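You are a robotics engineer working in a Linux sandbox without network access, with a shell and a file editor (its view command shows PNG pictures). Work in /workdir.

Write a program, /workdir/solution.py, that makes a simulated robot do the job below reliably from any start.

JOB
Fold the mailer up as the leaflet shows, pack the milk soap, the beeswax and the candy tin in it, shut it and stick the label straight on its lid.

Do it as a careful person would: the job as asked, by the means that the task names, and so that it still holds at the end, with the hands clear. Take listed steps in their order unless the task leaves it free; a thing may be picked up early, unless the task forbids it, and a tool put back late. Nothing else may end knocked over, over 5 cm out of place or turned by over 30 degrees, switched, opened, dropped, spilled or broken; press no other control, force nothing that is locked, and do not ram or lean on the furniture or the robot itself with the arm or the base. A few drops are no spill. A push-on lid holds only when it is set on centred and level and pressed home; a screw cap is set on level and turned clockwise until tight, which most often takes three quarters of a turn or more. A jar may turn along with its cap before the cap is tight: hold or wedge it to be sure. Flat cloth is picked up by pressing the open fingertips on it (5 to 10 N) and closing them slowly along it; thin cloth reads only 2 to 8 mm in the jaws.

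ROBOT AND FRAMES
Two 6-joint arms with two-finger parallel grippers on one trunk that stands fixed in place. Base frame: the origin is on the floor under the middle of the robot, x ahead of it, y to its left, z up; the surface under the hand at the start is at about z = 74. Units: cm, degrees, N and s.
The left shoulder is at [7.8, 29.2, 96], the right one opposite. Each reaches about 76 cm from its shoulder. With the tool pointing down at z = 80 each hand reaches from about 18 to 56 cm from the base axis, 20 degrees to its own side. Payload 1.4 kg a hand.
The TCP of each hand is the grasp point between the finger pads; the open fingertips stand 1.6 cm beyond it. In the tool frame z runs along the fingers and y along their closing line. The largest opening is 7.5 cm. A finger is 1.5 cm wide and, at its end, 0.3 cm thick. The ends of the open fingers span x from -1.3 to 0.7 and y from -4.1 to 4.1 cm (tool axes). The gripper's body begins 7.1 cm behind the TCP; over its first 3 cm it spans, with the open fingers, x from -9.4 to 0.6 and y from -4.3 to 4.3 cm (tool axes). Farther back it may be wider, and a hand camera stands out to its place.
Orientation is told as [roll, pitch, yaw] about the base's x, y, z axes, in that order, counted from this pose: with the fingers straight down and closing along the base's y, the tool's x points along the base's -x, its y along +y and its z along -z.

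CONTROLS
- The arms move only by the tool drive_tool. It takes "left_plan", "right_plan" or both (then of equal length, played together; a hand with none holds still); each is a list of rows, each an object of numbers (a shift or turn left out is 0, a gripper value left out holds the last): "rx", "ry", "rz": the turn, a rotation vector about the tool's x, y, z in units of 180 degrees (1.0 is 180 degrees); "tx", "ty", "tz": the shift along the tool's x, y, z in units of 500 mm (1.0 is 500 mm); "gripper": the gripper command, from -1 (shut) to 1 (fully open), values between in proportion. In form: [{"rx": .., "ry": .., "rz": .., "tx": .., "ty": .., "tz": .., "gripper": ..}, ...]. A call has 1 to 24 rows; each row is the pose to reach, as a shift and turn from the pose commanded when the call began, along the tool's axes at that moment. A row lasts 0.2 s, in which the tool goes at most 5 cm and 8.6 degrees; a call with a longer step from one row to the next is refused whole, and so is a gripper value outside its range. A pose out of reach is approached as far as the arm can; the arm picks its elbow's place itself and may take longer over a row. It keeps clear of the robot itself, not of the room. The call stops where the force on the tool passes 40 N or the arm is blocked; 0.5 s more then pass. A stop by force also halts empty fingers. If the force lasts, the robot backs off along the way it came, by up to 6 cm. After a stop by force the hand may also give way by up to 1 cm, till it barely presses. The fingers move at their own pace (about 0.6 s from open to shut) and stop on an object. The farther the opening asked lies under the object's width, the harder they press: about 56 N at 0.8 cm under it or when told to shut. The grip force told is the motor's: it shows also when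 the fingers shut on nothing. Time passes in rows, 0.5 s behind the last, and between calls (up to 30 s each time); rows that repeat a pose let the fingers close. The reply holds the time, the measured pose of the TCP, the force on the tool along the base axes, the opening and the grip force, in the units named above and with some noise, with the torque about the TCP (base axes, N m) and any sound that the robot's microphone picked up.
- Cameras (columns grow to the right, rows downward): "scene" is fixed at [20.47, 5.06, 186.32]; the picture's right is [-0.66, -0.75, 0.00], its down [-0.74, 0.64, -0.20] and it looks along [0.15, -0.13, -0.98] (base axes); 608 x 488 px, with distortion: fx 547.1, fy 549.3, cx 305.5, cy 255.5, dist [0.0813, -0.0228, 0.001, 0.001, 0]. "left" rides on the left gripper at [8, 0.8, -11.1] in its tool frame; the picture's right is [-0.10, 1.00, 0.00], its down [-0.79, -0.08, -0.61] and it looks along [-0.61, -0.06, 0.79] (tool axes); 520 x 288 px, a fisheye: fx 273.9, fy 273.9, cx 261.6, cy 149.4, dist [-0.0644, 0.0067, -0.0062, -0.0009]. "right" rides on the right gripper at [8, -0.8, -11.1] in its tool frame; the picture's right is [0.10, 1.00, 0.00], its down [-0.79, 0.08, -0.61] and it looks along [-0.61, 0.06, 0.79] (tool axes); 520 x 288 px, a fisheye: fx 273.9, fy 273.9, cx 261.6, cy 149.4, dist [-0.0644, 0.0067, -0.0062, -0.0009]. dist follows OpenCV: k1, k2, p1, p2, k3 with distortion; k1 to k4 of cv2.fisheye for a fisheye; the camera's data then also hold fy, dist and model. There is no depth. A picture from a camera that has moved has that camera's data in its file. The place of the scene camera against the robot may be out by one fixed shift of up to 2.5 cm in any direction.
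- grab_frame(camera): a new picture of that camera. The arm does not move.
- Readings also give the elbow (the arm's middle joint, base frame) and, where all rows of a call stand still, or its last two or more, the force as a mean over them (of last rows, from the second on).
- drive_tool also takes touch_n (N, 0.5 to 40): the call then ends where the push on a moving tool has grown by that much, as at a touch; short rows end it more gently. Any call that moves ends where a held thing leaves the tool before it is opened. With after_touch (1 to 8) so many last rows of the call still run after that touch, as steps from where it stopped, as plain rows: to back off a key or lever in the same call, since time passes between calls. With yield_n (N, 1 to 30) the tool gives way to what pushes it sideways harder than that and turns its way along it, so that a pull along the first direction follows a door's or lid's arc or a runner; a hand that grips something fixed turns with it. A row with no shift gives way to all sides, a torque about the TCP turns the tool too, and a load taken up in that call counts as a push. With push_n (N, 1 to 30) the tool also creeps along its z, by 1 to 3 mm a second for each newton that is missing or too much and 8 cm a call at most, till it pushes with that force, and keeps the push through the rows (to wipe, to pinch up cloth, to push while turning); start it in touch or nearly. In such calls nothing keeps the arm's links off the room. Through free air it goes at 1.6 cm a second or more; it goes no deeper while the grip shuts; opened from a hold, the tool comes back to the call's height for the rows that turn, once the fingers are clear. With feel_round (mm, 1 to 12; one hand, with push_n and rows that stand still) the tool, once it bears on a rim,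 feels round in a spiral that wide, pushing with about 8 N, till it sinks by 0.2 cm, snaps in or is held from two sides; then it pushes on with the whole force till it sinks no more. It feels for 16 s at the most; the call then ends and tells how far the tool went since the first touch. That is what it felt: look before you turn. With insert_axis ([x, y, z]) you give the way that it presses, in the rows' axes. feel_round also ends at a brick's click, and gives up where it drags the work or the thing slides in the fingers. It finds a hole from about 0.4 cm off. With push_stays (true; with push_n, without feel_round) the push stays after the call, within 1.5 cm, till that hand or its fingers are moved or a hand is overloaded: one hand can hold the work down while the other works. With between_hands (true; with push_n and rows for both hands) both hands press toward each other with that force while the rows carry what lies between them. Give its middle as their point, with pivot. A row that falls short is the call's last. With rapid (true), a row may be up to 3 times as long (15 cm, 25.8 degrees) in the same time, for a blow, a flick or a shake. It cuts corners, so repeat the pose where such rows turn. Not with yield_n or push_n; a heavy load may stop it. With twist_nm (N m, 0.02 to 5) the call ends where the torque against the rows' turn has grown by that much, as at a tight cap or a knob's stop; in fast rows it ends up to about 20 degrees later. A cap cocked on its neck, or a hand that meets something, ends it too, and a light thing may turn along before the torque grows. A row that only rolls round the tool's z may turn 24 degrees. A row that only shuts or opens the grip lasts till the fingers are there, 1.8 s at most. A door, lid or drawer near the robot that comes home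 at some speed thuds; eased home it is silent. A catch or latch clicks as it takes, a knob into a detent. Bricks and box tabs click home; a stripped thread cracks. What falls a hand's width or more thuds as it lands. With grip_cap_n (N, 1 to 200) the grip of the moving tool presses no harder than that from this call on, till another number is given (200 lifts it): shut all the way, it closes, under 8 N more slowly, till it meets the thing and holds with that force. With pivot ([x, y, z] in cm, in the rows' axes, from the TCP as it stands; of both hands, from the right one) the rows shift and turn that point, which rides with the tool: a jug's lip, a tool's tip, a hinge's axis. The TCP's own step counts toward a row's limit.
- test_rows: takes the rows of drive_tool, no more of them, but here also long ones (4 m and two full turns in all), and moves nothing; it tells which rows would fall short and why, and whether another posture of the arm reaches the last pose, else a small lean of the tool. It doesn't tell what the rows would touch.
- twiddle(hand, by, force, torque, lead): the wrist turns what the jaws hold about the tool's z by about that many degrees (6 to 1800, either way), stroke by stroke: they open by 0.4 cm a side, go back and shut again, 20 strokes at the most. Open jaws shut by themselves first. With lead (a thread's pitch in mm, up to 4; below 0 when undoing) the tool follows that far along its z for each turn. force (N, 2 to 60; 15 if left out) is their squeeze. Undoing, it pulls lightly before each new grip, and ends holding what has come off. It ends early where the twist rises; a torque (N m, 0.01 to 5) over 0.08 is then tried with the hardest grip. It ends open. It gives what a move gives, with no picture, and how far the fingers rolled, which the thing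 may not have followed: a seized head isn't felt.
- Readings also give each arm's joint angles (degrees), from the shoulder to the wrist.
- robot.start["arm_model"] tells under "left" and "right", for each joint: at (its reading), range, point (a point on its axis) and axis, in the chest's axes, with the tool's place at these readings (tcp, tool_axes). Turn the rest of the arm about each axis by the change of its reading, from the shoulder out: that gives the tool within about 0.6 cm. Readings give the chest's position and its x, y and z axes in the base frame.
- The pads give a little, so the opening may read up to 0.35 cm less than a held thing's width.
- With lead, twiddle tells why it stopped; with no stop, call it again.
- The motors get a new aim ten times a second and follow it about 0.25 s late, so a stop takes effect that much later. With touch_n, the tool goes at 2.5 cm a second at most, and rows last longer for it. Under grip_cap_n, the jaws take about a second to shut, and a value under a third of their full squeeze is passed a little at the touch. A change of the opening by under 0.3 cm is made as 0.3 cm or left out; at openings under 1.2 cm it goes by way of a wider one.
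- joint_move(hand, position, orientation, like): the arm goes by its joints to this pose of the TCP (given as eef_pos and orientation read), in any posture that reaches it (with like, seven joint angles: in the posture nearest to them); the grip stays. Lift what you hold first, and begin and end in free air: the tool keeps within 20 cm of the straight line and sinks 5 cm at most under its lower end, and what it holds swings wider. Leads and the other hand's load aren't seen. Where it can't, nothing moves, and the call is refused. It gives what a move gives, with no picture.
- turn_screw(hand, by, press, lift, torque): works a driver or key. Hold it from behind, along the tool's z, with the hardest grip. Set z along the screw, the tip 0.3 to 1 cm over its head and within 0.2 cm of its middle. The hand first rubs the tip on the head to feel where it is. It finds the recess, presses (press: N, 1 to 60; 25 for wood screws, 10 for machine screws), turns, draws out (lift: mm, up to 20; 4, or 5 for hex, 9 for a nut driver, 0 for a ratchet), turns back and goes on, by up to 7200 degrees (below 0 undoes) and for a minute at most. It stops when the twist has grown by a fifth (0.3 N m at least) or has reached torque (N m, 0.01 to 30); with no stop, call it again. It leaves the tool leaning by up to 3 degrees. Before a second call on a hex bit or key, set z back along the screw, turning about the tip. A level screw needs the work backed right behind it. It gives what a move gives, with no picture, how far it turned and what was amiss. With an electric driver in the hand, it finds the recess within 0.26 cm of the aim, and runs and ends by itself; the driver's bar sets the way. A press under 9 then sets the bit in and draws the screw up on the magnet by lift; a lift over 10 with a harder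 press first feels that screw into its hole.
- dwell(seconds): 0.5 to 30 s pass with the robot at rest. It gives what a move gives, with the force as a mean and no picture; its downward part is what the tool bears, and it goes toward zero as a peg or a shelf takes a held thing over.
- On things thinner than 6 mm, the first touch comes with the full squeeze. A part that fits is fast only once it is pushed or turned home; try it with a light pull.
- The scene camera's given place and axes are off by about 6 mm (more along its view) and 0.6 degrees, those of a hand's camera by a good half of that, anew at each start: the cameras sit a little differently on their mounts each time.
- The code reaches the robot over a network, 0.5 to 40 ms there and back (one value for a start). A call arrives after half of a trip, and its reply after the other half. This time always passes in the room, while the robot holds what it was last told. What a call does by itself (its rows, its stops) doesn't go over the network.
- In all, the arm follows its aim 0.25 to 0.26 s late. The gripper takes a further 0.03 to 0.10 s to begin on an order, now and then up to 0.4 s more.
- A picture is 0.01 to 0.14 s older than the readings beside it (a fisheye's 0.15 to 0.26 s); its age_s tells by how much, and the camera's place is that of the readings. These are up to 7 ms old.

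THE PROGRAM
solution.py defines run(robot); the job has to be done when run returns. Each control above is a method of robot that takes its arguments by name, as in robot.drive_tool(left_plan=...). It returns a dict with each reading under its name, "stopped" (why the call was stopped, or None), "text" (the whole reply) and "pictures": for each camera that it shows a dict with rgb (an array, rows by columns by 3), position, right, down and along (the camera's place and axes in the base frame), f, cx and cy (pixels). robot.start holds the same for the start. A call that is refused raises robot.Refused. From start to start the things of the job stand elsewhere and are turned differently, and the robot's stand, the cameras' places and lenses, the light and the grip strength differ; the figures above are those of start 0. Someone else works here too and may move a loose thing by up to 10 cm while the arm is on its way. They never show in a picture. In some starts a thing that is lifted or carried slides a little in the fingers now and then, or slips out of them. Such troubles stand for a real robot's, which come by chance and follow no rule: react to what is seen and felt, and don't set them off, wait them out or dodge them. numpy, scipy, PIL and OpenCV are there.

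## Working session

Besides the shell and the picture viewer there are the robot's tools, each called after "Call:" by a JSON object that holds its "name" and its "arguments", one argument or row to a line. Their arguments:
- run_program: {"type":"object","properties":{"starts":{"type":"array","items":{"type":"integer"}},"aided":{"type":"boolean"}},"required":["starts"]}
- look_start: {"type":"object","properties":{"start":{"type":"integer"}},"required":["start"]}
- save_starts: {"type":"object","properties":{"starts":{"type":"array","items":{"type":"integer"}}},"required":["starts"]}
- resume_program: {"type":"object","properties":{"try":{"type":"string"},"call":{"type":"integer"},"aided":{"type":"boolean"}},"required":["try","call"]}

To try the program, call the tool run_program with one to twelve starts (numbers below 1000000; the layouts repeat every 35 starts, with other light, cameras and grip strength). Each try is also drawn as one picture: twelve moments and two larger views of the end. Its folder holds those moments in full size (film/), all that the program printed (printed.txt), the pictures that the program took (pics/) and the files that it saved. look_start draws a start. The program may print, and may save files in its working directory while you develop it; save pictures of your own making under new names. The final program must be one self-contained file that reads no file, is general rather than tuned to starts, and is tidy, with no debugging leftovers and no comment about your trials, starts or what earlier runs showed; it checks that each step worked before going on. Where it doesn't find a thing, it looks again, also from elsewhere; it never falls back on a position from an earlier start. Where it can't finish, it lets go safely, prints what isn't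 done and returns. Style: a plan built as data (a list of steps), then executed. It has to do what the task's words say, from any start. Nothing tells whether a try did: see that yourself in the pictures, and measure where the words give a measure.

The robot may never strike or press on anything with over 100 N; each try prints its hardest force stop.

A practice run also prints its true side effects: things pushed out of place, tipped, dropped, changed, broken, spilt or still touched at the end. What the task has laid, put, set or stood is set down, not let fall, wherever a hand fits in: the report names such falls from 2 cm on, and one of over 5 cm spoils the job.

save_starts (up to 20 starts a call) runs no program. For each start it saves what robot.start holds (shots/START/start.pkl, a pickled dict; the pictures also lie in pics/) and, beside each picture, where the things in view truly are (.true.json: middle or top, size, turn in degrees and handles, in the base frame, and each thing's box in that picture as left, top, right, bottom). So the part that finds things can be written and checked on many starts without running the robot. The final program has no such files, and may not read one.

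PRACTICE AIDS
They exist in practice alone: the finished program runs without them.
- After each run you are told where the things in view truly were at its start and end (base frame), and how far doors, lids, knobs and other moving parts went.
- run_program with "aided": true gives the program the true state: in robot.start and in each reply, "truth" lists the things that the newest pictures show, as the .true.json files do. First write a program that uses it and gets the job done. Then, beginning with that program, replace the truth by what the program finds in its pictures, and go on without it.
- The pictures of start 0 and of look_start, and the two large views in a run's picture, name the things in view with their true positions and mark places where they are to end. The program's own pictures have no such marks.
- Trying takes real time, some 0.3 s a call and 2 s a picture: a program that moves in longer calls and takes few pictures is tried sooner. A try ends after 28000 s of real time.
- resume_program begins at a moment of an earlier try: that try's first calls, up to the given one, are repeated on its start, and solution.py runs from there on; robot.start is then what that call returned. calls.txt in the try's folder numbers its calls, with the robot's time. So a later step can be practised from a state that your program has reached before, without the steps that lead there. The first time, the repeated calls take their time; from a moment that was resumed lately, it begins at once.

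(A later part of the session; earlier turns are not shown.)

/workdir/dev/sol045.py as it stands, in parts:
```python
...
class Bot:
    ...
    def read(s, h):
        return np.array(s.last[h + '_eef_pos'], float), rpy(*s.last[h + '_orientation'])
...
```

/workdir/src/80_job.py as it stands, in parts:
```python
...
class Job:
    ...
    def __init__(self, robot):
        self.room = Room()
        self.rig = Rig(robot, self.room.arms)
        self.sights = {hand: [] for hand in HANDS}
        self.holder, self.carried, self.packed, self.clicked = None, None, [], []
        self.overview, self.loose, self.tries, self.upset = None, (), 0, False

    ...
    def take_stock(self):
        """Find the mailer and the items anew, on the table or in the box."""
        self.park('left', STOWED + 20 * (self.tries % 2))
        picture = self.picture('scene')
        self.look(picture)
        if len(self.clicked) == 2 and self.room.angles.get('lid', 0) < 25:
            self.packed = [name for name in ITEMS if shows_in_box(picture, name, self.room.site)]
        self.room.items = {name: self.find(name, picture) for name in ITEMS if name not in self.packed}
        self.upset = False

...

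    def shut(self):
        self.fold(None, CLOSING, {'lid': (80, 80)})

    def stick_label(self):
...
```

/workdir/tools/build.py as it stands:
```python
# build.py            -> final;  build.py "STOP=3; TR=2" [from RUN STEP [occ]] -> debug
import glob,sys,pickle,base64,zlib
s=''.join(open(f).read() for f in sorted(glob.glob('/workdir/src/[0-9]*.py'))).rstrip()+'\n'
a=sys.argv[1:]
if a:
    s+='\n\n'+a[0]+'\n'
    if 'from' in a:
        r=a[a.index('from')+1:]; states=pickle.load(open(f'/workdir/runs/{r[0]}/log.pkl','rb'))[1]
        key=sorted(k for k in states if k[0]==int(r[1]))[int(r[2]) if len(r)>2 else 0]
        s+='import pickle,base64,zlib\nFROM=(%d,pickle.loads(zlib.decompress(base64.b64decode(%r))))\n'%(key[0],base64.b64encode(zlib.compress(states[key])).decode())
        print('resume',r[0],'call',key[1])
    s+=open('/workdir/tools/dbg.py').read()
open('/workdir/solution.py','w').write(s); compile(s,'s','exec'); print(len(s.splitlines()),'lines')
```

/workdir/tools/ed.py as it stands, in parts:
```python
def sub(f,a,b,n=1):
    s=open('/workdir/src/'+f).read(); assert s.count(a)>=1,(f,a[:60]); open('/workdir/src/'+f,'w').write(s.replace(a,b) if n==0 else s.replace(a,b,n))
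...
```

```bash
cd /workdir && cat tools/ed.py && python3 - <<'E'
exec(open('tools/ed.py').read())
sub(J,"if len(self.clicked) == 2 and self.room.angles.get('lid', 0) < 25:","if len(self.clicked) == 2 and not self.closing:")
sub(J,"self.overview, self.loose, self.tries, self.upset = None, (), 0, False","self.overview, self.loose, self.tries = None, (), 0\n        self.upset = self.closing = False")
sub(J,"    def shut(self):\n","    def shut(self):\n        self.closing = True\n")
E
python3 tools/build.py "STOP=99; TR=3; TMAX=1400"; cat src/70_robot.py
```

```text
def sub(f,a,b,n=1):
    s=open('/workdir/src/'+f).read(); assert s.count(a)>=1,(f,a[:60]); open('/workdir/src/'+f,'w').write(s.replace(a,b) if n==0 else s.replace(a,b,n))
def between(f,a,b,new):
    s=open('/workdir/src/'+f).read(); i=s.index(a); j=s.index(b,i) if b else len(s); open('/workdir/src/'+f,'w').write(s[:i]+new+s[j:])
S,P,V,R,J,M='40_scripts.py','50_planner.py','60_vision.py','70_robot.py','80_job.py','30_mailer.py'
2315 lines
# ---------------------------------------------------------------- driving

ROW_KEYS = ('tx', 'ty', 'tz', 'rx', 'ry', 'rz', 'gripper')
ROWS_A_CALL, ROW_SHIFT, ROW_TURN = 24, 4.7, 8.1


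class Rig:
    """The robot itself: turns tracks of goals into its rows, and its frames into Pictures."""

    def __init__(self, robot, arms):
        self.robot, self.arms, self.reply, self.heard = robot, arms, robot.start, ''
        self.scene_pose = camera_pose(robot.start['pictures']['scene'])
        self.sent, self.aimed, self.lag = {}, {}, {}
        for hand, arm in arms.items():
            tip, axes = self.reading(hand)
            position, view = camera_pose(robot.start['pictures'][hand])
            arm.seat, arm.seat_axes = (position - tip) @ axes, axes.T @ view
            self.adopt_reading(hand)

    def reading(self, hand):
        turn = Rotation.from_euler('xyz', self.reply[hand + '_orientation'], degrees=True)
        axes = turn.as_matrix() @ LEVEL
        return self.reply[hand + '_eef_pos'] + FINGERTIP * axes[:, 2], axes

    def opening(self, hand):
        return self.reply[hand + '_grip_width']

    def joints(self, hand):
        return self.arms[hand].nominal_joints(*self.reading(hand))[0]

    def contact(self, hand):
        """Where the point of contact of the hand's last goal truly is."""
        tip, axes = self.arms[hand].posture(self.joints(hand))[:2]
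        return tip + axes @ self.aimed[hand].offset

    def hulls(self, hand):
        """The arm's true hull, and the one by which the robot keeps the other arm off it."""
        arm = self.arms[hand]
        return [arm.hull(posture, self.opening(hand))
                for posture in (arm.posture(self.joints(hand)), arm.nominal(self.sent[hand]))]

    def adopt(self, hand, q):
        """Take these joint readings as the ones commanded."""
        width = self.aimed[hand].width if hand in self.aimed else self.opening(hand)
        self.aimed[hand] = Goal(*self.arms[hand].posture(q)[:2], width, ZERO, ZERO)
        self.sent[hand], self.lag[hand] = q, np.zeros(6)

    def adopt_reading(self, hand):
        self.adopt(hand, self.joints(hand))

    def call(self, control, **arguments):
        try:
            reply = getattr(self.robot, control)(**arguments)
        except self.robot.Refused as refusal:
            raise Trouble(f'the robot refused: {refusal}') from refusal
        self.reply = {**self.reply, **reply}
        self.heard += reply.get('heard') or ''
        short = [line for line in reply['text'].splitlines()
                 if 'short by' in line or 'out of reach' in line]
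        if reply['stopped'] or short:
            reason = reply['stopped'] or short[0]
            for hand in HANDS:
                if hand + '_plan' in arguments or 'out of reach' not in reason:
                    self.adopt_reading(hand)
            raise Trouble(reason)
        return reply

    def synchronise(self, hand):
        """Rows count from the commanded pose, which is unknown at first and after a stop."""
        q = np.clip(self.sent[hand], JOINT_RANGE[0] + 2, JOINT_RANGE[1] - 2)
        tip, axes = self.arms[hand].nominal(q)[:2]
        orientation = Rotation.from_matrix(axes @ LEVEL).as_euler('xyz', degrees=True)
        self.call('joint_move', hand=hand, position=(tip - FINGERTIP * axes[:, 2]).tolist(),
                  orientation=orientation.tolist(), like=list(self.reply[hand + '_joint angles']))
        self.adopt(hand, q)

    def commands(self, hand, track):
        """The joint aims, from the present one on, that make the soft joints follow a track."""
        arm, goals, lags = self.arms[hand], stack([self.aimed[hand], *track]), [self.lag[hand]]
        q = arm.joints(goals)[0]
        for change in np.diff(q, axis=0):
            lags.append(np.clip(lags[-1] + 3 * change, -JOINT_FRICTION, JOINT_FRICTION))
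        self.aimed[hand], self.lag[hand] = track[-1], lags[-1]
        return np.r_[[self.sent[hand]], np.clip(q + arm.preload(q, goals) + lags, *JOINT_RANGE)[1:]]

    def tool_poses(self, hand, q):
        tip, axes = self.arms[hand].nominal(q)[:2]
        return tip - FINGERTIP * axes[..., 2], axes

    def follow(self, tracks, **options):
        """Play tracks of equal length, with as many rows between their goals as it takes."""
        aims, counts = {hand: self.commands(hand, track) for hand, track in tracks.items()}, []
        for hand, q in aims.items():
            tcp, axes = self.tool_poses(hand, q)
            counts += [norm(np.diff(tcp, axis=0)) / ROW_SHIFT, abs(np.diff(q, axis=0)).max(1) / 9,
                       norm(turn_between(axes[:-1], axes[1:])) / ROW_TURN]
        rows = [(k, share) for k, count in enumerate(np.max(counts, 0).astype(int) + 1)
                for share in np.arange(1, count + 1) / count]
        for first in range(0, len(rows), ROWS_A_CALL):
            index, share = map(np.array, zip(*rows[first:first + ROWS_A_CALL]))
            plans = {}
            for hand, q in aims.items():
                q = np.r_[[self.sent[hand]], q[index] + share[:, None] * (q[index + 1] - q[index])]
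                tcp, axes = self.tool_poses(hand, q)
                grip = np.clip([tracks[hand][k].width / 3.75 - 1 for k in index], -1, 1)
                values = np.c_[(tcp[1:] - tcp[0]) @ axes[0] / 50,
                               turn_between(axes[0], axes[1:]) / 180, grip]
                plans[hand + '_plan'] = [dict(zip(ROW_KEYS, row)) for row in values.tolist()]
                self.sent[hand] = q[-1]
            self.call('drive_tool', **plans, **options)

    def move(self, entry, site=None):
        """Play a Move whose goals are given in the frame of a site, or else of the room."""
        goals = {hand: [goal if site is None else placed_goal(site, goal) for goal in goals]
                 for hand, goals in entry.goals.items()}
        tracks = interpolate(self.aimed, goals, entry.step, entry.turn)
        self.follow({hand: track + entry.hold * track[-1:] for hand, track in tracks.items()},
                    **entry.options)

    def frame(self, camera):
        """A camera's frame and its true pose; for a hand's camera also the joint readings."""
        if camera == 'scene':
            return self.call('grab_frame', camera=camera)['pictures'][camera], self.scene_pose, None
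        self.call('dwell', seconds=0.6)
        data = self.call('grab_frame', camera=camera)['pictures'][camera]
        q = self.arms[camera].camera_joints(*camera_pose(data))
        return data, self.arms[camera].camera(q), q
```

Call:
{"name": "run_program", "arguments": {
  "starts": [0,1,2,3,4,5,6,7,8,9,10,11],
  "aided": true
}}

```text
start 0: the program ran to its end; ended at 10 s after 5 calls; force stops 0; side effects: none; picture: runs/047_start0/film.png
truly, at the start (base frame, cm): mailer middle [33.0, 0.0, 74.1], turned -77.0 degrees; milk soap middle [46.2, 25.9, 75.0], turned 151.0 degrees; mailer inside top [33.3, 0.1, 74.3], turned -77.0 degrees; beeswax middle [61.9, 18.4, 74.8], turned 33.0 degrees; candy tin middle [34.1, 38.8, 74.9], turned -42.0 degrees; label middle [40.0, -45.0, 81.5], turned -114.0 degrees; mailer front wall middle [24.3, -2.0, 74.1], turned to 0.0 degrees (shut 90.0, open 0.0); mailer right front ear middle [27.0, -13.2, 74.1], turned to -0.0 degrees (shut 90.0, open 0.0); mailer right outer wall middle [35.8, -12.2, 74.1], turned to -0.0 degrees (shut 90.0, open 0.0); mailer right wall top middle [36.6, -15.7, 74.1], turned to 0.0 degrees (shut 90.0, open 0.0); mailer left front ear middle [21.8, 9.2, 74.1], turned to -0.0 degrees (shut 90.0, open 0.0); mailer left inner wall middle [28.5, 19.2, 74.1], turned to 0.0 degrees (shut 90.0, open 0.0); mailer left wall top middle [29.3, 15.8, 74.1], turned to 0.0 degrees (shut 90.0, open 0.0); mailer left outer wall middle [30.1, 12.3, 74.1], turned to -0.0 degrees (shut 90.0, open 0.0); mailer back wall middle [41.6, 2.0, 74.1], turned to -0.0 degrees (shut 90.0, open 0.0); mailer right inner wall middle [37.4, -19.2, 74.1], turned to 0.0 degrees (shut 90.0, open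 0.0)
truly, at the end (base frame, cm): mailer middle [33.0, 0.0, 74.1], turned -77.0 degrees; milk soap middle [46.2, 25.9, 75.0], turned 151.0 degrees; mailer inside top [33.3, 0.1, 74.3], turned -77.0 degrees; beeswax middle [61.9, 18.4, 74.8], turned 33.0 degrees; candy tin middle [34.1, 38.8, 74.9], turned -42.0 degrees; label middle [40.0, -45.0, 81.5], turned -114.0 degrees; label feeder middle [43.5, -46.5, 77.7], turned -114.0 degrees
truly, parts that move: mailer front wall turns from 90 (shut) to 0 (open) degrees: 0 at the start, 0 to 0 on the way, 0 at the end; mailer right front ear turns from 90 (shut) to 0 (open) degrees: -0 at the start, -0 to -0 on the way, -0 at the end; mailer right outer wall turns from 90 (shut) to 0 (open) degrees: -0 at the start, -0 to -0 on the way, -0 at the end; mailer right wall top turns from 90 (shut) to 0 (open) degrees: 0 at the start, 0 to 0 on the way, 0 at the end; mailer left front ear turns from 90 (shut) to 0 (open) degrees: -0 at the start, -0 to -0 on the way, -0 at the end; mailer left inner wall turns from 90 (shut) to 0 (open) degrees: 0 at the start, 0 to 0 on the way, 0 at the end; mailer left wall top turns from 90 (shut) to 0 (open) degrees: 0 at the start, 0 to 0 on the way, 0 at the end; mailer left outer wall turns from 90 (shut) to 0 (open) degrees: -0 at the start, -0 to -0 on the way, -0 at the end
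ution.py", line 2211, in run
    step.action(job, *step.arguments)
    ~~~~~~~~~~~^^^^^^^^^^^^^^^^^^^^^^
  File "solution.py", line 2308, in act
    D.states[i, D.calls] = pickle.dumps(snapshot(job)); tr('STEP', i, st.name); save(); st.action(job, *a)
                                                                                        ~~~~~~~~~^^^^^^^^^
  File "solution.py", line 1945, in survey
    data = rig.frame('scene')[0]
           ~~~~~~~~~^^^^^^^^^
  File "solution.py", line 1769, in frame
    return self.call('grab_frame', camera=camera)['pictures'][camera], self.scene_pose, None
           ~~~~~~~~~^^^^^^^^^^^^^^^^^^^^^^^^^^^^^
  File "solution.py", line 1699, in call
    reply = getattr(self.robot, control)(**arguments)
  File "solution.py", line 2249, in f
    if rep['time'] > _G.get('TMAX', 1500) + D.t0: raise RuntimeError('time cap')
       ~~~^^^^^^^^
KeyError: 'time'

  10 #5 END M[33.  0. 13.] t0  milk soap inM [18.7 22.3  1. ] yaw -42 tilt 0 beeswax inM [32.3 11.4  0.8] yaw 20 tilt 0 candy tin inM [ 9.8 37.6  0.9] yaw -55 tilt 0 label inM [ -3.3 -45.4   7.5] yaw -37 tilt 0

start 1: the program ran to its end; ended at 10 s after 5 calls; force stops 0; side effects: none; picture: runs/047_start1/film.png
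truly, at the start (base frame, cm): mailer middle [25.2, -2.1, 74.1], turned -76.0 degrees; milk soap middle [49.1, 21.9, 75.0], turned 170.0 degrees; mailer inside top [25.6, -2.0, 74.3], turned -76.0 degrees; beeswax middle [30.3, 29.2, 74.8], turned -46.0 degrees; candy tin middle [56.0, 32.4, 74.9], turned 59.0 degrees; label middle [39.0, -42.4, 81.5], turned -92.0 degrees; mailer right outer wall middle [28.2, -14.3, 74.1], turned to -0.0 degrees (shut 90.0, open 0.0); mailer back wall middle [33.8, 0.0, 74.1], turned to -0.0 degrees (shut 90.0, open 0.0); mailer front wall middle [16.6, -4.2, 74.1], turned to -0.0 degrees (shut 90.0, open 0.0); mailer right back ear middle [36.5, -11.2, 74.1], turned to 0.0 degrees (shut 90.0, open 0.0); mailer right wall top middle [29.1, -17.8, 74.1], turned to 0.0 degrees (shut 90.0, open 0.0); mailer right front ear middle [19.4, -15.4, 74.1], turned to -0.0 degrees (shut 90.0, open 0.0); mailer right inner wall middle [29.9, -21.2, 74.1], turned to 0.0 degrees (shut 90.0, open 0.0); mailer left outer wall middle [22.2, 10.1, 74.1], turned to -0.0 degrees (shut 90.0, open 0.0); mailer right lid wing middle [44.9, -8.2, 74.1], turned to 0.0 degrees (shut 90.0, open 0.0); mailer lid middle [42.3, 2.1, 74.1], turned to -0.0 degrees (shut 90.0, open 0.0)
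truly, at the end (base frame, cm): mailer middle [25.2, -2.1, 74.1], turned -76.0 degrees; milk soap middle [49.1, 21.9, 75.0], turned 170.0 degrees; mailer inside top [25.6, -2.0, 74.3], turned -76.0 degrees; beeswax middle [30.3, 29.2, 74.8], turned -46.0 degrees; candy tin middle [56.0, 32.4, 74.9], turned 59.0 degrees; label middle [39.0, -42.4, 81.5], turned -92.0 degrees; label feeder middle [42.8, -42.5, 77.7], turned -92.0 degrees; mailer left inner wall middle [20.5, 17.0, 74.1], turned to 0.0 degrees (shut 90.0, open 0.0)
truly, parts that move: mailer right outer wall turns from 90 (shut) to 0 (open) degrees: -0 at the start, -0 to -0 on the way, -0 at the end; mailer back wall turns from 90 (shut) to 0 (open) degrees: -0 at the start, -0 to -0 on the way, -0 at the end; mailer front wall turns from 90 (shut) to 0 (open) degrees: -0 at the start, -0 to -0 on the way, -0 at the end; mailer right back ear turns from 90 (shut) to 0 (open) degrees: 0 at the start, 0 to 0 on the way, 0 at the end; mailer right wall top turns from 90 (shut) to 0 (open) degrees: 0 at the start, 0 to 0 on the way, 0 at the end; mailer right front ear turns from 90 (shut) to 0 (open) degrees: -0 at the start, -0 to -0 on the way, -0 at the end; mailer right inner wall turns from 90 (shut) to 0 (open) degrees: 0 at the start, 0 to 0 on the way, 0 at the end; mailer left outer wall turns from 90 (shut) to 0 (open) degrees: -0 at the start, -0 to -0 on the way, -0 at the end
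ution.py", line 2211, in run
    step.action(job, *step.arguments)
    ~~~~~~~~~~~^^^^^^^^^^^^^^^^^^^^^^
  File "solution.py", line 2308, in act
    D.states[i, D.calls] = pickle.dumps(snapshot(job)); tr('STEP', i, st.name); save(); st.action(job, *a)
                                                                                        ~~~~~~~~~^^^^^^^^^
  File "solution.py", line 1945, in survey
    data = rig.frame('scene')[0]
           ~~~~~~~~~^^^^^^^^^
  File "solution.py", line 1769, in frame
    return self.call('grab_frame', camera=camera)['pictures'][camera], self.scene_pose, None
           ~~~~~~~~~^^^^^^^^^^^^^^^^^^^^^^^^^^^^^
  File "solution.py", line 1699, in call
    reply = getattr(self.robot, control)(**arguments)
  File "solution.py", line 2249, in f
    if rep['time'] > _G.get('TMAX', 1500) + D.t0: raise RuntimeError('time cap')
       ~~~^^^^^^^^
KeyError: 'time'

  10 #5 END M[25.2 -2.1 14. ] t0  milk soap inM [29.  17.5  1. ] yaw -24 tilt 0 beeswax inM [12.5 29.1  0.8] yaw -60 tilt 0 candy tin inM [38.2 26.   0.9] yaw 45 tilt 0 label inM [  3.6 -42.4   7.5] yaw -16 tilt 0

start 2: the program ran to its end; ended at 10 s after 5 calls; force stops 0; side effects: none; picture: runs/047_start2/film.png
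truly, at the start (base frame, cm): mailer middle [38.2, 9.4, 74.1], turned -90.0 degrees; milk soap middle [57.4, 47.5, 75.0], turned 2.0 degrees; mailer inside top [38.6, 9.4, 74.3], turned -90.0 degrees; beeswax middle [51.8, 34.0, 74.8], turned -124.0 degrees; candy tin middle [60.3, 29.4, 74.9], turned -157.0 degrees; label middle [59.2, -28.2, 81.5], turned -94.0 degrees; mailer right front ear middle [29.4, -2.0, 74.1], turned to -0.0 degrees (shut 90.0, open 0.0); mailer front wall middle [29.4, 9.5, 74.1], turned to 0.0 degrees (shut 90.0, open 0.0); mailer right outer wall middle [38.1, -3.2, 74.1], turned to -0.0 degrees (shut 90.0, open 0.0); mailer right wall top middle [38.1, -6.7, 74.1], turned to 0.0 degrees (shut 90.0, open 0.0); mailer right inner wall middle [38.1, -10.3, 74.1], turned to 0.0 degrees (shut 90.0, open 0.0); mailer left front ear middle [29.5, 21.0, 74.1], turned to -0.0 degrees (shut 90.0, open 0.0); mailer right back ear middle [46.9, -2.1, 74.1], turned to 0.0 degrees (shut 90.0, open 0.0); mailer left inner wall middle [38.4, 29.2, 74.1], turned to 0.0 degrees (shut 90.0, open 0.0); mailer left wall top middle [38.3, 25.6, 74.1], turned to 0.0 degrees (shut 90.0, open 0.0); mailer left outer wall middle [38.3, 22.0, 74.1], turned to -0.0 degrees (shut 90.0, open 0.0)
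truly, at the end (base frame, cm): mailer middle [38.2, 9.4, 74.1], turned -90.0 degrees; milk soap middle [57.4, 47.5, 75.0], turned 2.0 degrees; mailer inside top [38.6, 9.4, 74.3], turned -90.0 degrees; beeswax middle [51.8, 34.0, 74.8], turned -124.0 degrees; candy tin middle [60.3, 29.4, 74.9], turned -157.0 degrees; label middle [59.2, -28.2, 81.5], turned -94.0 degrees
truly, parts that move: mailer right front ear turns from 90 (shut) to 0 (open) degrees: -0 at the start, -0 to -0 on the way, -0 at the end; mailer front wall turns from 90 (shut) to 0 (open) degrees: 0 at the start, 0 to 0 on the way, 0 at the end; mailer right outer wall turns from 90 (shut) to 0 (open) degrees: -0 at the start, -0 to -0 on the way, -0 at the end; mailer right wall top turns from 90 (shut) to 0 (open) degrees: 0 at the start, 0 to 0 on the way, 0 at the end; mailer right inner wall turns from 90 (shut) to 0 (open) degrees: 0 at the start, 0 to 0 on the way, 0 at the end; mailer left front ear turns from 90 (shut) to 0 (open) degrees: -0 at the start, -0 to -0 on the way, -0 at the end; mailer right back ear turns from 90 (shut) to 0 (open) degrees: 0 at the start, 0 to 0 on the way, 0 at the end; mailer left inner wall turns from 90 (shut) to 0 (open) degrees: 0 at the start, 0 to 0 on the way, 0 at the end
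ution.py", line 2211, in run
    step.action(job, *step.arguments)
    ~~~~~~~~~~~^^^^^^^^^^^^^^^^^^^^^^
  File "solution.py", line 2308, in act
    D.states[i, D.calls] = pickle.dumps(snapshot(job)); tr('STEP', i, st.name); save(); st.action(job, *a)
                                                                                        ~~~~~~~~~^^^^^^^^^
  File "solution.py", line 1945, in survey
    data = rig.frame('scene')[0]
           ~~~~~~~~~^^^^^^^^^
  File "solution.py", line 1769, in frame
    return self.call('grab_frame', camera=camera)['pictures'][camera], self.scene_pose, None
           ~~~~~~~~~^^^^^^^^^^^^^^^^^^^^^^^^^^^^^
  File "solution.py", line 1699, in call
    reply = getattr(self.robot, control)(**arguments)
  File "solution.py", line 2249, in f
    if rep['time'] > _G.get('TMAX', 1500) + D.t0: raise RuntimeError('time cap')
       ~~~^^^^^^^^
KeyError: 'time'

  10 #5 END M[38.2  9.4  0. ] t0  milk soap inM [19.2 38.1  1. ] yaw 2 tilt 0 beeswax inM [13.6 24.6  0.8] yaw 56 tilt 0 candy tin inM [22.1 20.   0.9] yaw 23 tilt 0 label inM [ 21.  -37.6   7.5] yaw -4 tilt 0

start 3: the program ran to its end; ended at 10 s after 5 calls; force stops 0; side effects: none; picture: runs/047_start3/film.png
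truly, at the start (base frame, cm): mailer middle [45.0, 4.7, 74.1], turned -117.0 degrees; milk soap middle [45.6, 31.6, 75.0], turned -56.0 degrees; mailer inside top [45.3, 4.5, 74.3], turned -117.0 degrees; beeswax middle [64.5, 24.3, 74.8], turned -35.0 degrees; candy tin middle [49.3, 42.9, 74.9], turned 132.0 degrees; label middle [43.3, -34.2, 81.5], turned -103.0 degrees; mailer right front ear middle [32.0, -1.6, 74.1], turned to -0.0 degrees (shut 90.0, open 0.0); mailer right wall top middle [37.7, -9.8, 74.1], turned to 0.0 degrees (shut 90.0, open 0.0); mailer right outer wall middle [39.3, -6.6, 74.1], turned to -0.0 degrees (shut 90.0, open 0.0); mailer right inner wall middle [36.1, -12.9, 74.1], turned to 0.0 degrees (shut 90.0, open 0.0); mailer front wall middle [37.1, 8.7, 74.1], turned to 0.0 degrees (shut 90.0, open 0.0); mailer right back ear middle [47.6, -9.6, 74.1], turned to 0.0 degrees (shut 90.0, open 0.0); mailer back wall middle [52.9, 0.6, 74.1], turned to -0.0 degrees (shut 90.0, open 0.0); mailer left front ear middle [42.4, 18.9, 74.1], turned to -0.0 degrees (shut 90.0, open 0.0); mailer right lid wing middle [55.9, -12.8, 74.1], turned to 0.0 degrees (shut 90.0, open 0.0); mailer left outer wall middle [50.7, 15.9, 74.1], turned to -0.0 degrees (shut 90.0, open 0.0)
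truly, at the end (base frame, cm): mailer middle [45.0, 4.7, 74.1], turned -117.0 degrees; milk soap middle [45.6, 31.6, 75.0], turned -56.0 degrees; mailer inside top [45.3, 4.5, 74.3], turned -117.0 degrees; beeswax middle [64.5, 24.3, 74.8], turned -35.0 degrees; candy tin middle [49.3, 42.9, 74.9], turned 132.0 degrees; label middle [43.3, -34.2, 81.5], turned -103.0 degrees
truly, parts that move: mailer right front ear turns from 90 (shut) to 0 (open) degrees: -0 at the start, -0 to -0 on the way, -0 at the end; mailer right wall top turns from 90 (shut) to 0 (open) degrees: 0 at the start, 0 to 0 on the way, 0 at the end; mailer right outer wall turns from 90 (shut) to 0 (open) degrees: -0 at the start, -0 to -0 on the way, -0 at the end; mailer right inner wall turns from 90 (shut) to 0 (open) degrees: 0 at the start, 0 to 0 on the way, 0 at the end; mailer front wall turns from 90 (shut) to 0 (open) degrees: 0 at the start, 0 to 0 on the way, 0 at the end; mailer right back ear turns from 90 (shut) to 0 (open) degrees: 0 at the start, 0 to 0 on the way, 0 at the end; mailer back wall turns from 90 (shut) to 0 (open) degrees: -0 at the start, -0 to -0 on the way, -0 at the end; mailer left front ear turns from 90 (shut) to 0 (open) degrees: -0 at the start, -0 to -0 on the way, -0 at the end
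ution.py", line 2211, in run
    step.action(job, *step.arguments)
    ~~~~~~~~~~~^^^^^^^^^^^^^^^^^^^^^^
  File "solution.py", line 2308, in act
    D.states[i, D.calls] = pickle.dumps(snapshot(job)); tr('STEP', i, st.name); save(); st.action(job, *a)
                                                                                        ~~~~~~~~~^^^^^^^^^
  File "solution.py", line 1945, in survey
    data = rig.frame('scene')[0]
           ~~~~~~~~~^^^^^^^^^
  File "solution.py", line 1769, in frame
    return self.call('grab_frame', camera=camera)['pictures'][camera], self.scene_pose, None
           ~~~~~~~~~^^^^^^^^^^^^^^^^^^^^^^^^^^^^^
  File "solution.py", line 1699, in call
    reply = getattr(self.robot, control)(**arguments)
  File "solution.py", line 2249, in f
    if rep['time'] > _G.get('TMAX', 1500) + D.t0: raise RuntimeError('time cap')
       ~~~^^^^^^^^
KeyError: 'time'

  10 #5 END M[ 45.    4.7 -27. ] t0  milk soap inM [-11.7  24.2   1. ] yaw -29 tilt 0 beeswax inM [ 8.5 26.3  0.8] yaw -8 tilt 0 candy tin inM [-13.5  36.    0.9] yaw -21 tilt 0 label inM [ 16.1 -35.4   7.5] yaw 14 tilt 0

start 4: the program ran to its end; ended at 9 s after 5 calls; force stops 0; side effects: none; picture: runs/047_start4/film.png
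truly, at the start (base frame, cm): mailer middle [38.6, -10.7, 74.1], turned 32.0 degrees; milk soap middle [49.5, 21.3, 75.0], turned 9.0 degrees; mailer inside top [38.4, -10.4, 74.3], turned 32.0 degrees; beeswax middle [26.1, 28.9, 74.8], turned 72.0 degrees; candy tin middle [55.2, 39.4, 74.9], turned 23.0 degrees; label middle [42.1, -41.4, 81.5], turned -87.0 degrees; mailer left outer wall middle [27.9, -17.4, 74.1], turned to -0.0 degrees (shut 90.0, open 0.0); mailer left back ear middle [24.2, -9.4, 74.1], turned to 0.0 degrees (shut 90.0, open 0.0); mailer back wall middle [33.9, -3.2, 74.1], turned to -0.0 degrees (shut 90.0, open 0.0); mailer left wall top middle [24.8, -19.3, 74.1], turned to 0.0 degrees (shut 90.0, open 0.0); mailer left front ear middle [33.4, -24.2, 74.1], turned to -0.0 degrees (shut 90.0, open 0.0); mailer left inner wall middle [21.8, -21.1, 74.1], turned to 0.0 degrees (shut 90.0, open 0.0); mailer front wall middle [43.3, -18.3, 74.1], turned to 0.0 degrees (shut 90.0, open 0.0); mailer left lid wing middle [20.3, -1.3, 74.1], turned to 0.0 degrees (shut 90.0, open 0.0); mailer lid middle [29.3, 4.3, 74.1], turned to -0.0 degrees (shut 90.0, open 0.0); mailer right back ear middle [43.7, 2.8, 74.1], turned to 0.0 degrees (shut 90.0, open 0.0)
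truly, at the end (base frame, cm): mailer middle [38.6, -10.7, 74.1], turned 32.0 degrees; milk soap middle [49.5, 21.3, 75.0], turned 9.0 degrees; mailer inside top [38.4, -10.4, 74.3], turned 32.0 degrees; beeswax middle [26.1, 28.9, 74.8], turned 72.0 degrees; candy tin middle [55.2, 39.4, 74.9], turned 23.0 degrees; label middle [42.1, -41.4, 81.5], turned -87.0 degrees; mailer left inner wall middle [21.8, -21.1, 74.1], turned to 0.0 degrees (shut 90.0, open 0.0)
truly, parts that move: mailer left outer wall turns from 90 (shut) to 0 (open) degrees: -0 at the start, -0 to -0 on the way, -0 at the end; mailer left back ear turns from 90 (shut) to 0 (open) degrees: 0 at the start, 0 to 0 on the way, 0 at the end; mailer back wall turns from 90 (shut) to 0 (open) degrees: -0 at the start, -0 to -0 on the way, -0 at the end; mailer left wall top turns from 90 (shut) to 0 (open) degrees: 0 at the start, 0 to 0 on the way, 0 at the end; mailer left front ear turns from 90 (shut) to 0 (open) degrees: -0 at the start, -0 to -0 on the way, -0 at the end; mailer left inner wall turns from 90 (shut) to 0 (open) degrees: 0 at the start, 0 to 0 on the way, 0 at the end; mailer front wall turns from 90 (shut) to 0 (open) degrees: 0 at the start, 0 to 0 on the way, 0 at the end; mailer left lid wing turns from 90 (shut) to 0 (open) degrees: 0 at the start, 0 to 0 on the way, 0 at the end
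ution.py", line 2211, in run
    step.action(job, *step.arguments)
    ~~~~~~~~~~~^^^^^^^^^^^^^^^^^^^^^^
  File "solution.py", line 2308, in act
    D.states[i, D.calls] = pickle.dumps(snapshot(job)); tr('STEP', i, st.name); save(); st.action(job, *a)
                                                                                        ~~~~~~~~~^^^^^^^^^
  File "solution.py", line 1945, in survey
    data = rig.frame('scene')[0]
           ~~~~~~~~~^^^^^^^^^
  File "solution.py", line 1769, in frame
    return self.call('grab_frame', camera=camera)['pictures'][camera], self.scene_pose, None
           ~~~~~~~~~^^^^^^^^^^^^^^^^^^^^^^^^^^^^^
  File "solution.py", line 1699, in call
    reply = getattr(self.robot, control)(**arguments)
  File "solution.py", line 2249, in f
    if rep['time'] > _G.get('TMAX', 1500) + D.t0: raise RuntimeError('time cap')
       ~~~^^^^^^^^
KeyError: 'time'

  10 #5 END M[ 38.6 -10.7 122. ] t0  milk soap inM [ 21.4 -26.2   1. ] yaw 67 tilt 0 beeswax inM [ 40.2 -10.4   0.8] yaw -50 tilt 0 candy tin inM [ 33.7 -40.6   0.9] yaw 81 tilt 0 label inM [-27.9  13.3   7.5] yaw 61 tilt 0

start 5: the program ran to its end; ended at 11 s after 5 calls; force stops 0; side effects: none; picture: runs/047_start5/film.png
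truly, at the start (base frame, cm): mailer middle [32.5, 0.7, 74.1], turned -108.0 degrees; milk soap middle [27.0, 38.2, 75.0], turned -126.0 degrees; mailer inside top [32.9, 0.6, 74.3], turned -108.0 degrees; beeswax middle [37.3, 32.4, 74.8], turned 40.0 degrees; candy tin middle [37.9, 48.3, 74.9], turned 132.0 degrees; label middle [47.2, -26.6, 81.5], turned -87.0 degrees; mailer right outer wall middle [28.5, -11.2, 74.1], turned to -0.0 degrees (shut 90.0, open 0.0); mailer right front ear middle [20.6, -7.4, 74.1], turned to -0.0 degrees (shut 90.0, open 0.0); mailer front wall middle [24.1, 3.5, 74.1], turned to 0.0 degrees (shut 90.0, open 0.0); mailer right wall top middle [27.4, -14.6, 74.1], turned to 0.0 degrees (shut 90.0, open 0.0); mailer right back ear middle [37.2, -13.0, 74.1], turned to 0.0 degrees (shut 90.0, open 0.0); mailer back wall middle [41.0, -2.1, 74.1], turned to -0.0 degrees (shut 90.0, open 0.0); mailer right inner wall middle [26.3, -18.0, 74.1], turned to 0.0 degrees (shut 90.0, open 0.0); mailer left front ear middle [27.9, 14.4, 74.1], turned to -0.0 degrees (shut 90.0, open 0.0); mailer left outer wall middle [36.5, 12.7, 74.1], turned to -0.0 degrees (shut 90.0, open 0.0); mailer left inner wall middle [38.8, 19.4, 74.1], turned to 0.0 degrees (shut 90.0, open 0.0)
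truly, at the end (base frame, cm): mailer middle [32.5, 0.7, 74.1], turned -108.0 degrees; milk soap middle [27.0, 38.2, 75.0], turned -126.0 degrees; mailer inside top [32.9, 0.6, 74.3], turned -108.0 degrees; beeswax middle [37.3, 32.4, 74.8], turned 40.0 degrees; candy tin middle [37.9, 48.3, 74.9], turned 132.0 degrees; label middle [47.2, -26.6, 81.5], turned -87.0 degrees; mailer right inner wall middle [26.3, -18.0, 74.1], turned to 0.0 degrees (shut 90.0, open 0.0)
truly, parts that move: mailer right outer wall turns from 90 (shut) to 0 (open) degrees: -0 at the start, -0 to -0 on the way, -0 at the end; mailer right front ear turns from 90 (shut) to 0 (open) degrees: -0 at the start, -0 to -0 on the way, -0 at the end; mailer front wall turns from 90 (shut) to 0 (open) degrees: 0 at the start, 0 to 0 on the way, 0 at the end; mailer right wall top turns from 90 (shut) to 0 (open) degrees: 0 at the start, 0 to 0 on the way, 0 at the end; mailer right back ear turns from 90 (shut) to 0 (open) degrees: 0 at the start, 0 to 0 on the way, 0 at the end; mailer back wall turns from 90 (shut) to 0 (open) degrees: -0 at the start, -0 to -0 on the way, -0 at the end; mailer right inner wall turns from 90 (shut) to 0 (open) degrees: 0 at the start, 0 to 0 on the way, 0 at the end; mailer left front ear turns from 90 (shut) to 0 (open) degrees: -0 at the start, -0 to -0 on the way, -0 at the end
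ution.py", line 2211, in run
    step.action(job, *step.arguments)
    ~~~~~~~~~~~^^^^^^^^^^^^^^^^^^^^^^
  File "solution.py", line 2308, in act
    D.states[i, D.calls] = pickle.dumps(snapshot(job)); tr('STEP', i, st.name); save(); st.action(job, *a)
                                                                                        ~~~~~~~~~^^^^^^^^^
  File "solution.py", line 1945, in survey
    data = rig.frame('scene')[0]
           ~~~~~~~~~^^^^^^^^^
  File "solution.py", line 1769, in frame
    return self.call('grab_frame', camera=camera)['pictures'][camera], self.scene_pose, None
           ~~~~~~~~~^^^^^^^^^^^^^^^^^^^^^^^^^^^^^
  File "solution.py", line 1699, in call
    reply = getattr(self.robot, control)(**arguments)
  File "solution.py", line 2249, in f
    if rep['time'] > _G.get('TMAX', 1500) + D.t0: raise RuntimeError('time cap')
       ~~~^^^^^^^^
KeyError: 'time'

  11 #5 END M[ 32.5   0.7 -18. ] t0  milk soap inM [-16.8  34.    1. ] yaw 72 tilt 0 beeswax inM [-5.2 31.6  0.8] yaw 58 tilt 0 candy tin inM [-9.6 46.9  0.9] yaw -30 tilt 0 label inM [ 22.4 -21.4   7.5] yaw 21 tilt 0

start 6: the program ran to its end; ended at 10 s after 5 calls; force stops 0; side effects: none; picture: runs/047_start6/film.png
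truly, at the start (base frame, cm): mailer middle [36.1, 11.7, 74.1], turned -103.0 degrees; milk soap middle [30.9, 32.0, 75.0], turned 23.0 degrees; mailer inside top [36.5, 11.6, 74.3], turned -103.0 degrees; beeswax middle [35.1, 44.0, 74.8], turned -140.0 degrees; candy tin middle [55.5, 27.9, 74.9], turned 148.0 degrees; label middle [44.5, -33.4, 81.5], turned -91.0 degrees; mailer right front ear middle [25.1, 2.4, 74.1], turned to -0.0 degrees (shut 90.0, open 0.0); mailer right outer wall middle [33.4, -0.6, 74.1], turned to -0.0 degrees (shut 90.0, open 0.0); mailer right wall top middle [32.6, -4.1, 74.1], turned to 0.0 degrees (shut 90.0, open 0.0); mailer right inner wall middle [31.8, -7.6, 74.1], turned to 0.0 degrees (shut 90.0, open 0.0); mailer left front ear middle [30.0, 24.8, 74.1], turned to -0.0 degrees (shut 90.0, open 0.0); mailer left outer wall middle [38.8, 24.0, 74.1], turned to -0.0 degrees (shut 90.0, open 0.0); mailer left wall top middle [39.6, 27.5, 74.1], turned to 0.0 degrees (shut 90.0, open 0.0); mailer front wall middle [27.5, 13.6, 74.1], turned to 0.0 degrees (shut 90.0, open 0.0); mailer right back ear middle [42.2, -1.4, 74.1], turned to 0.0 degrees (shut 90.0, open 0.0); mailer left inner wall middle [40.4, 30.9, 74.1], turned to 0.0 degrees (shut 90.0, open 0.0)
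truly, at the end (base frame, cm): mailer middle [36.1, 11.7, 74.1], turned -103.0 degrees; milk soap middle [30.9, 32.0, 75.0], turned 23.0 degrees; mailer inside top [36.5, 11.6, 74.3], turned -103.0 degrees; beeswax middle [35.1, 44.0, 74.8], turned -140.0 degrees; candy tin middle [55.5, 27.9, 74.9], turned 148.0 degrees; label middle [44.5, -33.4, 81.5], turned -91.0 degrees; mailer left front ear middle [30.0, 24.8, 74.1], turned to -0.0 degrees (shut 90.0, open 0.0)
truly, parts that move: mailer right front ear turns from 90 (shut) to 0 (open) degrees: -0 at the start, -0 to -0 on the way, -0 at the end; mailer right outer wall turns from 90 (shut) to 0 (open) degrees: -0 at the start, -0 to -0 on the way, -0 at the end; mailer right wall top turns from 90 (shut) to 0 (open) degrees: 0 at the start, 0 to 0 on the way, 0 at the end; mailer right inner wall turns from 90 (shut) to 0 (open) degrees: 0 at the start, 0 to 0 on the way, 0 at the end; mailer left front ear turns from 90 (shut) to 0 (open) degrees: -0 at the start, -0 to -0 on the way, -0 at the end; mailer left outer wall turns from 90 (shut) to 0 (open) degrees: -0 at the start, -0 to -0 on the way, -0 at the end; mailer left wall top turns from 90 (shut) to 0 (open) degrees: 0 at the start, 0 to 0 on the way, 0 at the end; mailer front wall turns from 90 (shut) to 0 (open) degrees: 0 at the start, 0 to 0 on the way, 0 at the end
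ution.py", line 2211, in run
    step.action(job, *step.arguments)
    ~~~~~~~~~~~^^^^^^^^^^^^^^^^^^^^^^
  File "solution.py", line 2308, in act
    D.states[i, D.calls] = pickle.dumps(snapshot(job)); tr('STEP', i, st.name); save(); st.action(job, *a)
                                                                                        ~~~~~~~~~^^^^^^^^^
  File "solution.py", line 1945, in survey
    data = rig.frame('scene')[0]
           ~~~~~~~~~^^^^^^^^^
  File "solution.py", line 1769, in frame
    return self.call('grab_frame', camera=camera)['pictures'][camera], self.scene_pose, None
           ~~~~~~~~~^^^^^^^^^^^^^^^^^^^^^^^^^^^^^
  File "solution.py", line 1699, in call
    reply = getattr(self.robot, control)(**arguments)
  File "solution.py", line 2249, in f
    if rep['time'] > _G.get('TMAX', 1500) + D.t0: raise RuntimeError('time cap')
       ~~~^^^^^^^^
KeyError: 'time'

  10 #5 END M[ 36.1  11.7 -13. ] t0  milk soap inM [-9.6 18.6  1. ] yaw 36 tilt 0 beeswax inM [-8.2 31.2  0.8] yaw 53 tilt 0 candy tin inM [15.3 20.1  0.9] yaw -19 tilt 0 label inM [ 18.3 -42.1   7.5] yaw 12 tilt 0

start 7: the program ran to its end; ended at 10 s after 5 calls; force stops 0; side effects: none; picture: runs/047_start7/film.png
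truly, at the start (base frame, cm): mailer middle [32.6, -16.4, 74.1], turned -74.0 degrees; milk soap middle [27.4, 38.8, 75.0], turned 65.0 degrees; mailer inside top [33.0, -16.3, 74.3], turned -74.0 degrees; beeswax middle [44.6, 17.9, 74.8], turned -10.0 degrees; candy tin middle [48.9, 36.4, 74.9], turned -165.0 degrees; label middle [57.2, -38.5, 81.5], turned -92.0 degrees; mailer left outer wall middle [29.2, -4.3, 74.1], turned to -0.0 degrees (shut 90.0, open 0.0); mailer left back ear middle [37.9, -3.0, 74.1], turned to 0.0 degrees (shut 90.0, open 0.0); mailer left wall top middle [28.2, -0.9, 74.1], turned to 0.0 degrees (shut 90.0, open 0.0); mailer back wall middle [41.2, -14.0, 74.1], turned to -0.0 degrees (shut 90.0, open 0.0); mailer left front ear middle [21.0, -7.8, 74.1], turned to -0.0 degrees (shut 90.0, open 0.0); mailer front wall middle [24.1, -18.9, 74.1], turned to 0.0 degrees (shut 90.0, open 0.0); mailer left inner wall middle [27.2, 2.5, 74.1], turned to 0.0 degrees (shut 90.0, open 0.0); mailer left lid wing middle [46.7, -1.4, 74.1], turned to 0.0 degrees (shut 90.0, open 0.0); mailer lid middle [49.6, -11.6, 74.1], turned to -0.0 degrees (shut 90.0, open 0.0); mailer right outer wall middle [36.1, -28.5, 74.1], turned to -0.0 degrees (shut 90.0, open 0.0)
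truly, at the end (base frame, cm): mailer middle [32.6, -16.4, 74.1], turned -74.0 degrees; milk soap middle [27.4, 38.8, 75.0], turned 65.0 degrees; mailer inside top [33.0, -16.3, 74.3], turned -74.0 degrees; beeswax middle [44.6, 17.9, 74.8], turned -10.0 degrees; candy tin middle [48.9, 36.4, 74.9], turned -165.0 degrees; label middle [57.2, -38.5, 81.5], turned -92.0 degrees; mailer right front ear middle [27.4, -29.9, 74.1], turned to -0.0 degrees (shut 90.0, open 0.0); mailer right inner wall middle [38.0, -35.4, 74.1], turned to 0.0 degrees (shut 90.0, open 0.0); mailer right wall top middle [37.1, -32.0, 74.1], turned to 0.0 degrees (shut 90.0, open 0.0)
truly, parts that move: mailer left outer wall turns from 90 (shut) to 0 (open) degrees: -0 at the start, -0 to -0 on the way, -0 at the end; mailer left back ear turns from 90 (shut) to 0 (open) degrees: 0 at the start, 0 to 0 on the way, 0 at the end; mailer left wall top turns from 90 (shut) to 0 (open) degrees: 0 at the start, 0 to 0 on the way, 0 at the end; mailer back wall turns from 90 (shut) to 0 (open) degrees: -0 at the start, -0 to -0 on the way, -0 at the end; mailer left front ear turns from 90 (shut) to 0 (open) degrees: -0 at the start, -0 to -0 on the way, -0 at the end; mailer front wall turns from 90 (shut) to 0 (open) degrees: 0 at the start, 0 to 0 on the way, 0 at the end; mailer left inner wall turns from 90 (shut) to 0 (open) degrees: 0 at the start, 0 to 0 on the way, 0 at the end; mailer left lid wing turns from 90 (shut) to 0 (open) degrees: 0 at the start, 0 to 0 on the way, 0 at the end
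ution.py", line 2211, in run
    step.action(job, *step.arguments)
    ~~~~~~~~~~~^^^^^^^^^^^^^^^^^^^^^^
  File "solution.py", line 2308, in act
    D.states[i, D.calls] = pickle.dumps(snapshot(job)); tr('STEP', i, st.name); save(); st.action(job, *a)
                                                                                        ~~~~~~~~~^^^^^^^^^
  File "solution.py", line 1945, in survey
    data = rig.frame('scene')[0]
           ~~~~~~~~~^^^^^^^^^
  File "solution.py", line 1769, in frame
    return self.call('grab_frame', camera=camera)['pictures'][camera], self.scene_pose, None
           ~~~~~~~~~^^^^^^^^^^^^^^^^^^^^^^^^^^^^^
  File "solution.py", line 1699, in call
    reply = getattr(self.robot, control)(**arguments)
  File "solution.py", line 2249, in f
    if rep['time'] > _G.get('TMAX', 1500) + D.t0: raise RuntimeError('time cap')
       ~~~^^^^^^^^
KeyError: 'time'

  10 #5 END M[ 32.6 -16.4  16. ] t0  milk soap inM [10.2 54.5  1. ] yaw 49 tilt 0 beeswax inM [21.  29.7  0.8] yaw -26 tilt 0 candy tin inM [30.2 46.3  0.9] yaw -1 tilt 0 label inM [ 17.6 -28.    7.5] yaw -18 tilt 0

start 8: the program ran to its end; ended at 11 s after 5 calls; force stops 0; side effects: none; picture: runs/047_start8/film.png
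truly, at the start (base frame, cm): mailer middle [43.0, 5.4, 74.1], turned -101.0 degrees; milk soap middle [57.7, 34.1, 75.0], turned -169.0 degrees; mailer inside top [43.3, 5.3, 74.3], turned -101.0 degrees; beeswax middle [46.0, 35.5, 74.8], turned 97.0 degrees; candy tin middle [34.0, 31.3, 74.9], turned 32.0 degrees; label middle [55.6, -36.0, 81.5], turned -79.0 degrees; mailer right front ear middle [32.2, -4.2, 74.1], turned to -0.0 degrees (shut 90.0, open 0.0); mailer right outer wall middle [40.6, -7.0, 74.1], turned to -0.0 degrees (shut 90.0, open 0.0); mailer right wall top middle [39.9, -10.5, 74.1], turned to 0.0 degrees (shut 90.0, open 0.0); mailer front wall middle [34.2, 7.1, 74.1], turned to 0.0 degrees (shut 90.0, open 0.0); mailer right inner wall middle [39.3, -13.9, 74.1], turned to 0.0 degrees (shut 90.0, open 0.0); mailer right back ear middle [49.4, -7.5, 74.1], turned to 0.0 degrees (shut 90.0, open 0.0); mailer left front ear middle [36.5, 18.4, 74.1], turned to -0.0 degrees (shut 90.0, open 0.0); mailer back wall middle [51.7, 3.8, 74.1], turned to -0.0 degrees (shut 90.0, open 0.0); mailer left outer wall middle [45.3, 17.8, 74.1], turned to -0.0 degrees (shut 90.0, open 0.0); mailer right lid wing middle [58.3, -8.3, 74.1], turned to 0.0 degrees (shut 90.0, open 0.0)
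truly, at the end (base frame, cm): mailer middle [43.0, 5.4, 74.1], turned -101.0 degrees; milk soap middle [57.7, 34.1, 75.0], turned -169.0 degrees; mailer inside top [43.3, 5.3, 74.3], turned -101.0 degrees; beeswax middle [46.0, 35.5, 74.8], turned 97.0 degrees; candy tin middle [34.0, 31.3, 74.9], turned 32.0 degrees; label middle [55.6, -36.0, 81.5], turned -79.0 degrees
truly, parts that move: mailer right front ear turns from 90 (shut) to 0 (open) degrees: -0 at the start, -0 to -0 on the way, -0 at the end; mailer right outer wall turns from 90 (shut) to 0 (open) degrees: -0 at the start, -0 to -0 on the way, -0 at the end; mailer right wall top turns from 90 (shut) to 0 (open) degrees: 0 at the start, 0 to 0 on the way, 0 at the end; mailer front wall turns from 90 (shut) to 0 (open) degrees: 0 at the start, 0 to 0 on the way, 0 at the end; mailer right inner wall turns from 90 (shut) to 0 (open) degrees: 0 at the start, 0 to 0 on the way, 0 at the end; mailer right back ear turns from 90 (shut) to 0 (open) degrees: 0 at the start, 0 to 0 on the way, 0 at the end; mailer left front ear turns from 90 (shut) to 0 (open) degrees: -0 at the start, -0 to -0 on the way, -0 at the end; mailer back wall turns from 90 (shut) to 0 (open) degrees: -0 at the start, -0 to -0 on the way, -0 at the end
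ution.py", line 2211, in run
    step.action(job, *step.arguments)
    ~~~~~~~~~~~^^^^^^^^^^^^^^^^^^^^^^
  File "solution.py", line 2308, in act
    D.states[i, D.calls] = pickle.dumps(snapshot(job)); tr('STEP', i, st.name); save(); st.action(job, *a)
                                                                                        ~~~~~~~~~^^^^^^^^^
  File "solution.py", line 1945, in survey
    data = rig.frame('scene')[0]
           ~~~~~~~~~^^^^^^^^^
  File "solution.py", line 1769, in frame
    return self.call('grab_frame', camera=camera)['pictures'][camera], self.scene_pose, None
           ~~~~~~~~~^^^^^^^^^^^^^^^^^^^^^^^^^^^^^
  File "solution.py", line 1699, in call
    reply = getattr(self.robot, control)(**arguments)
  File "solution.py", line 2249, in f
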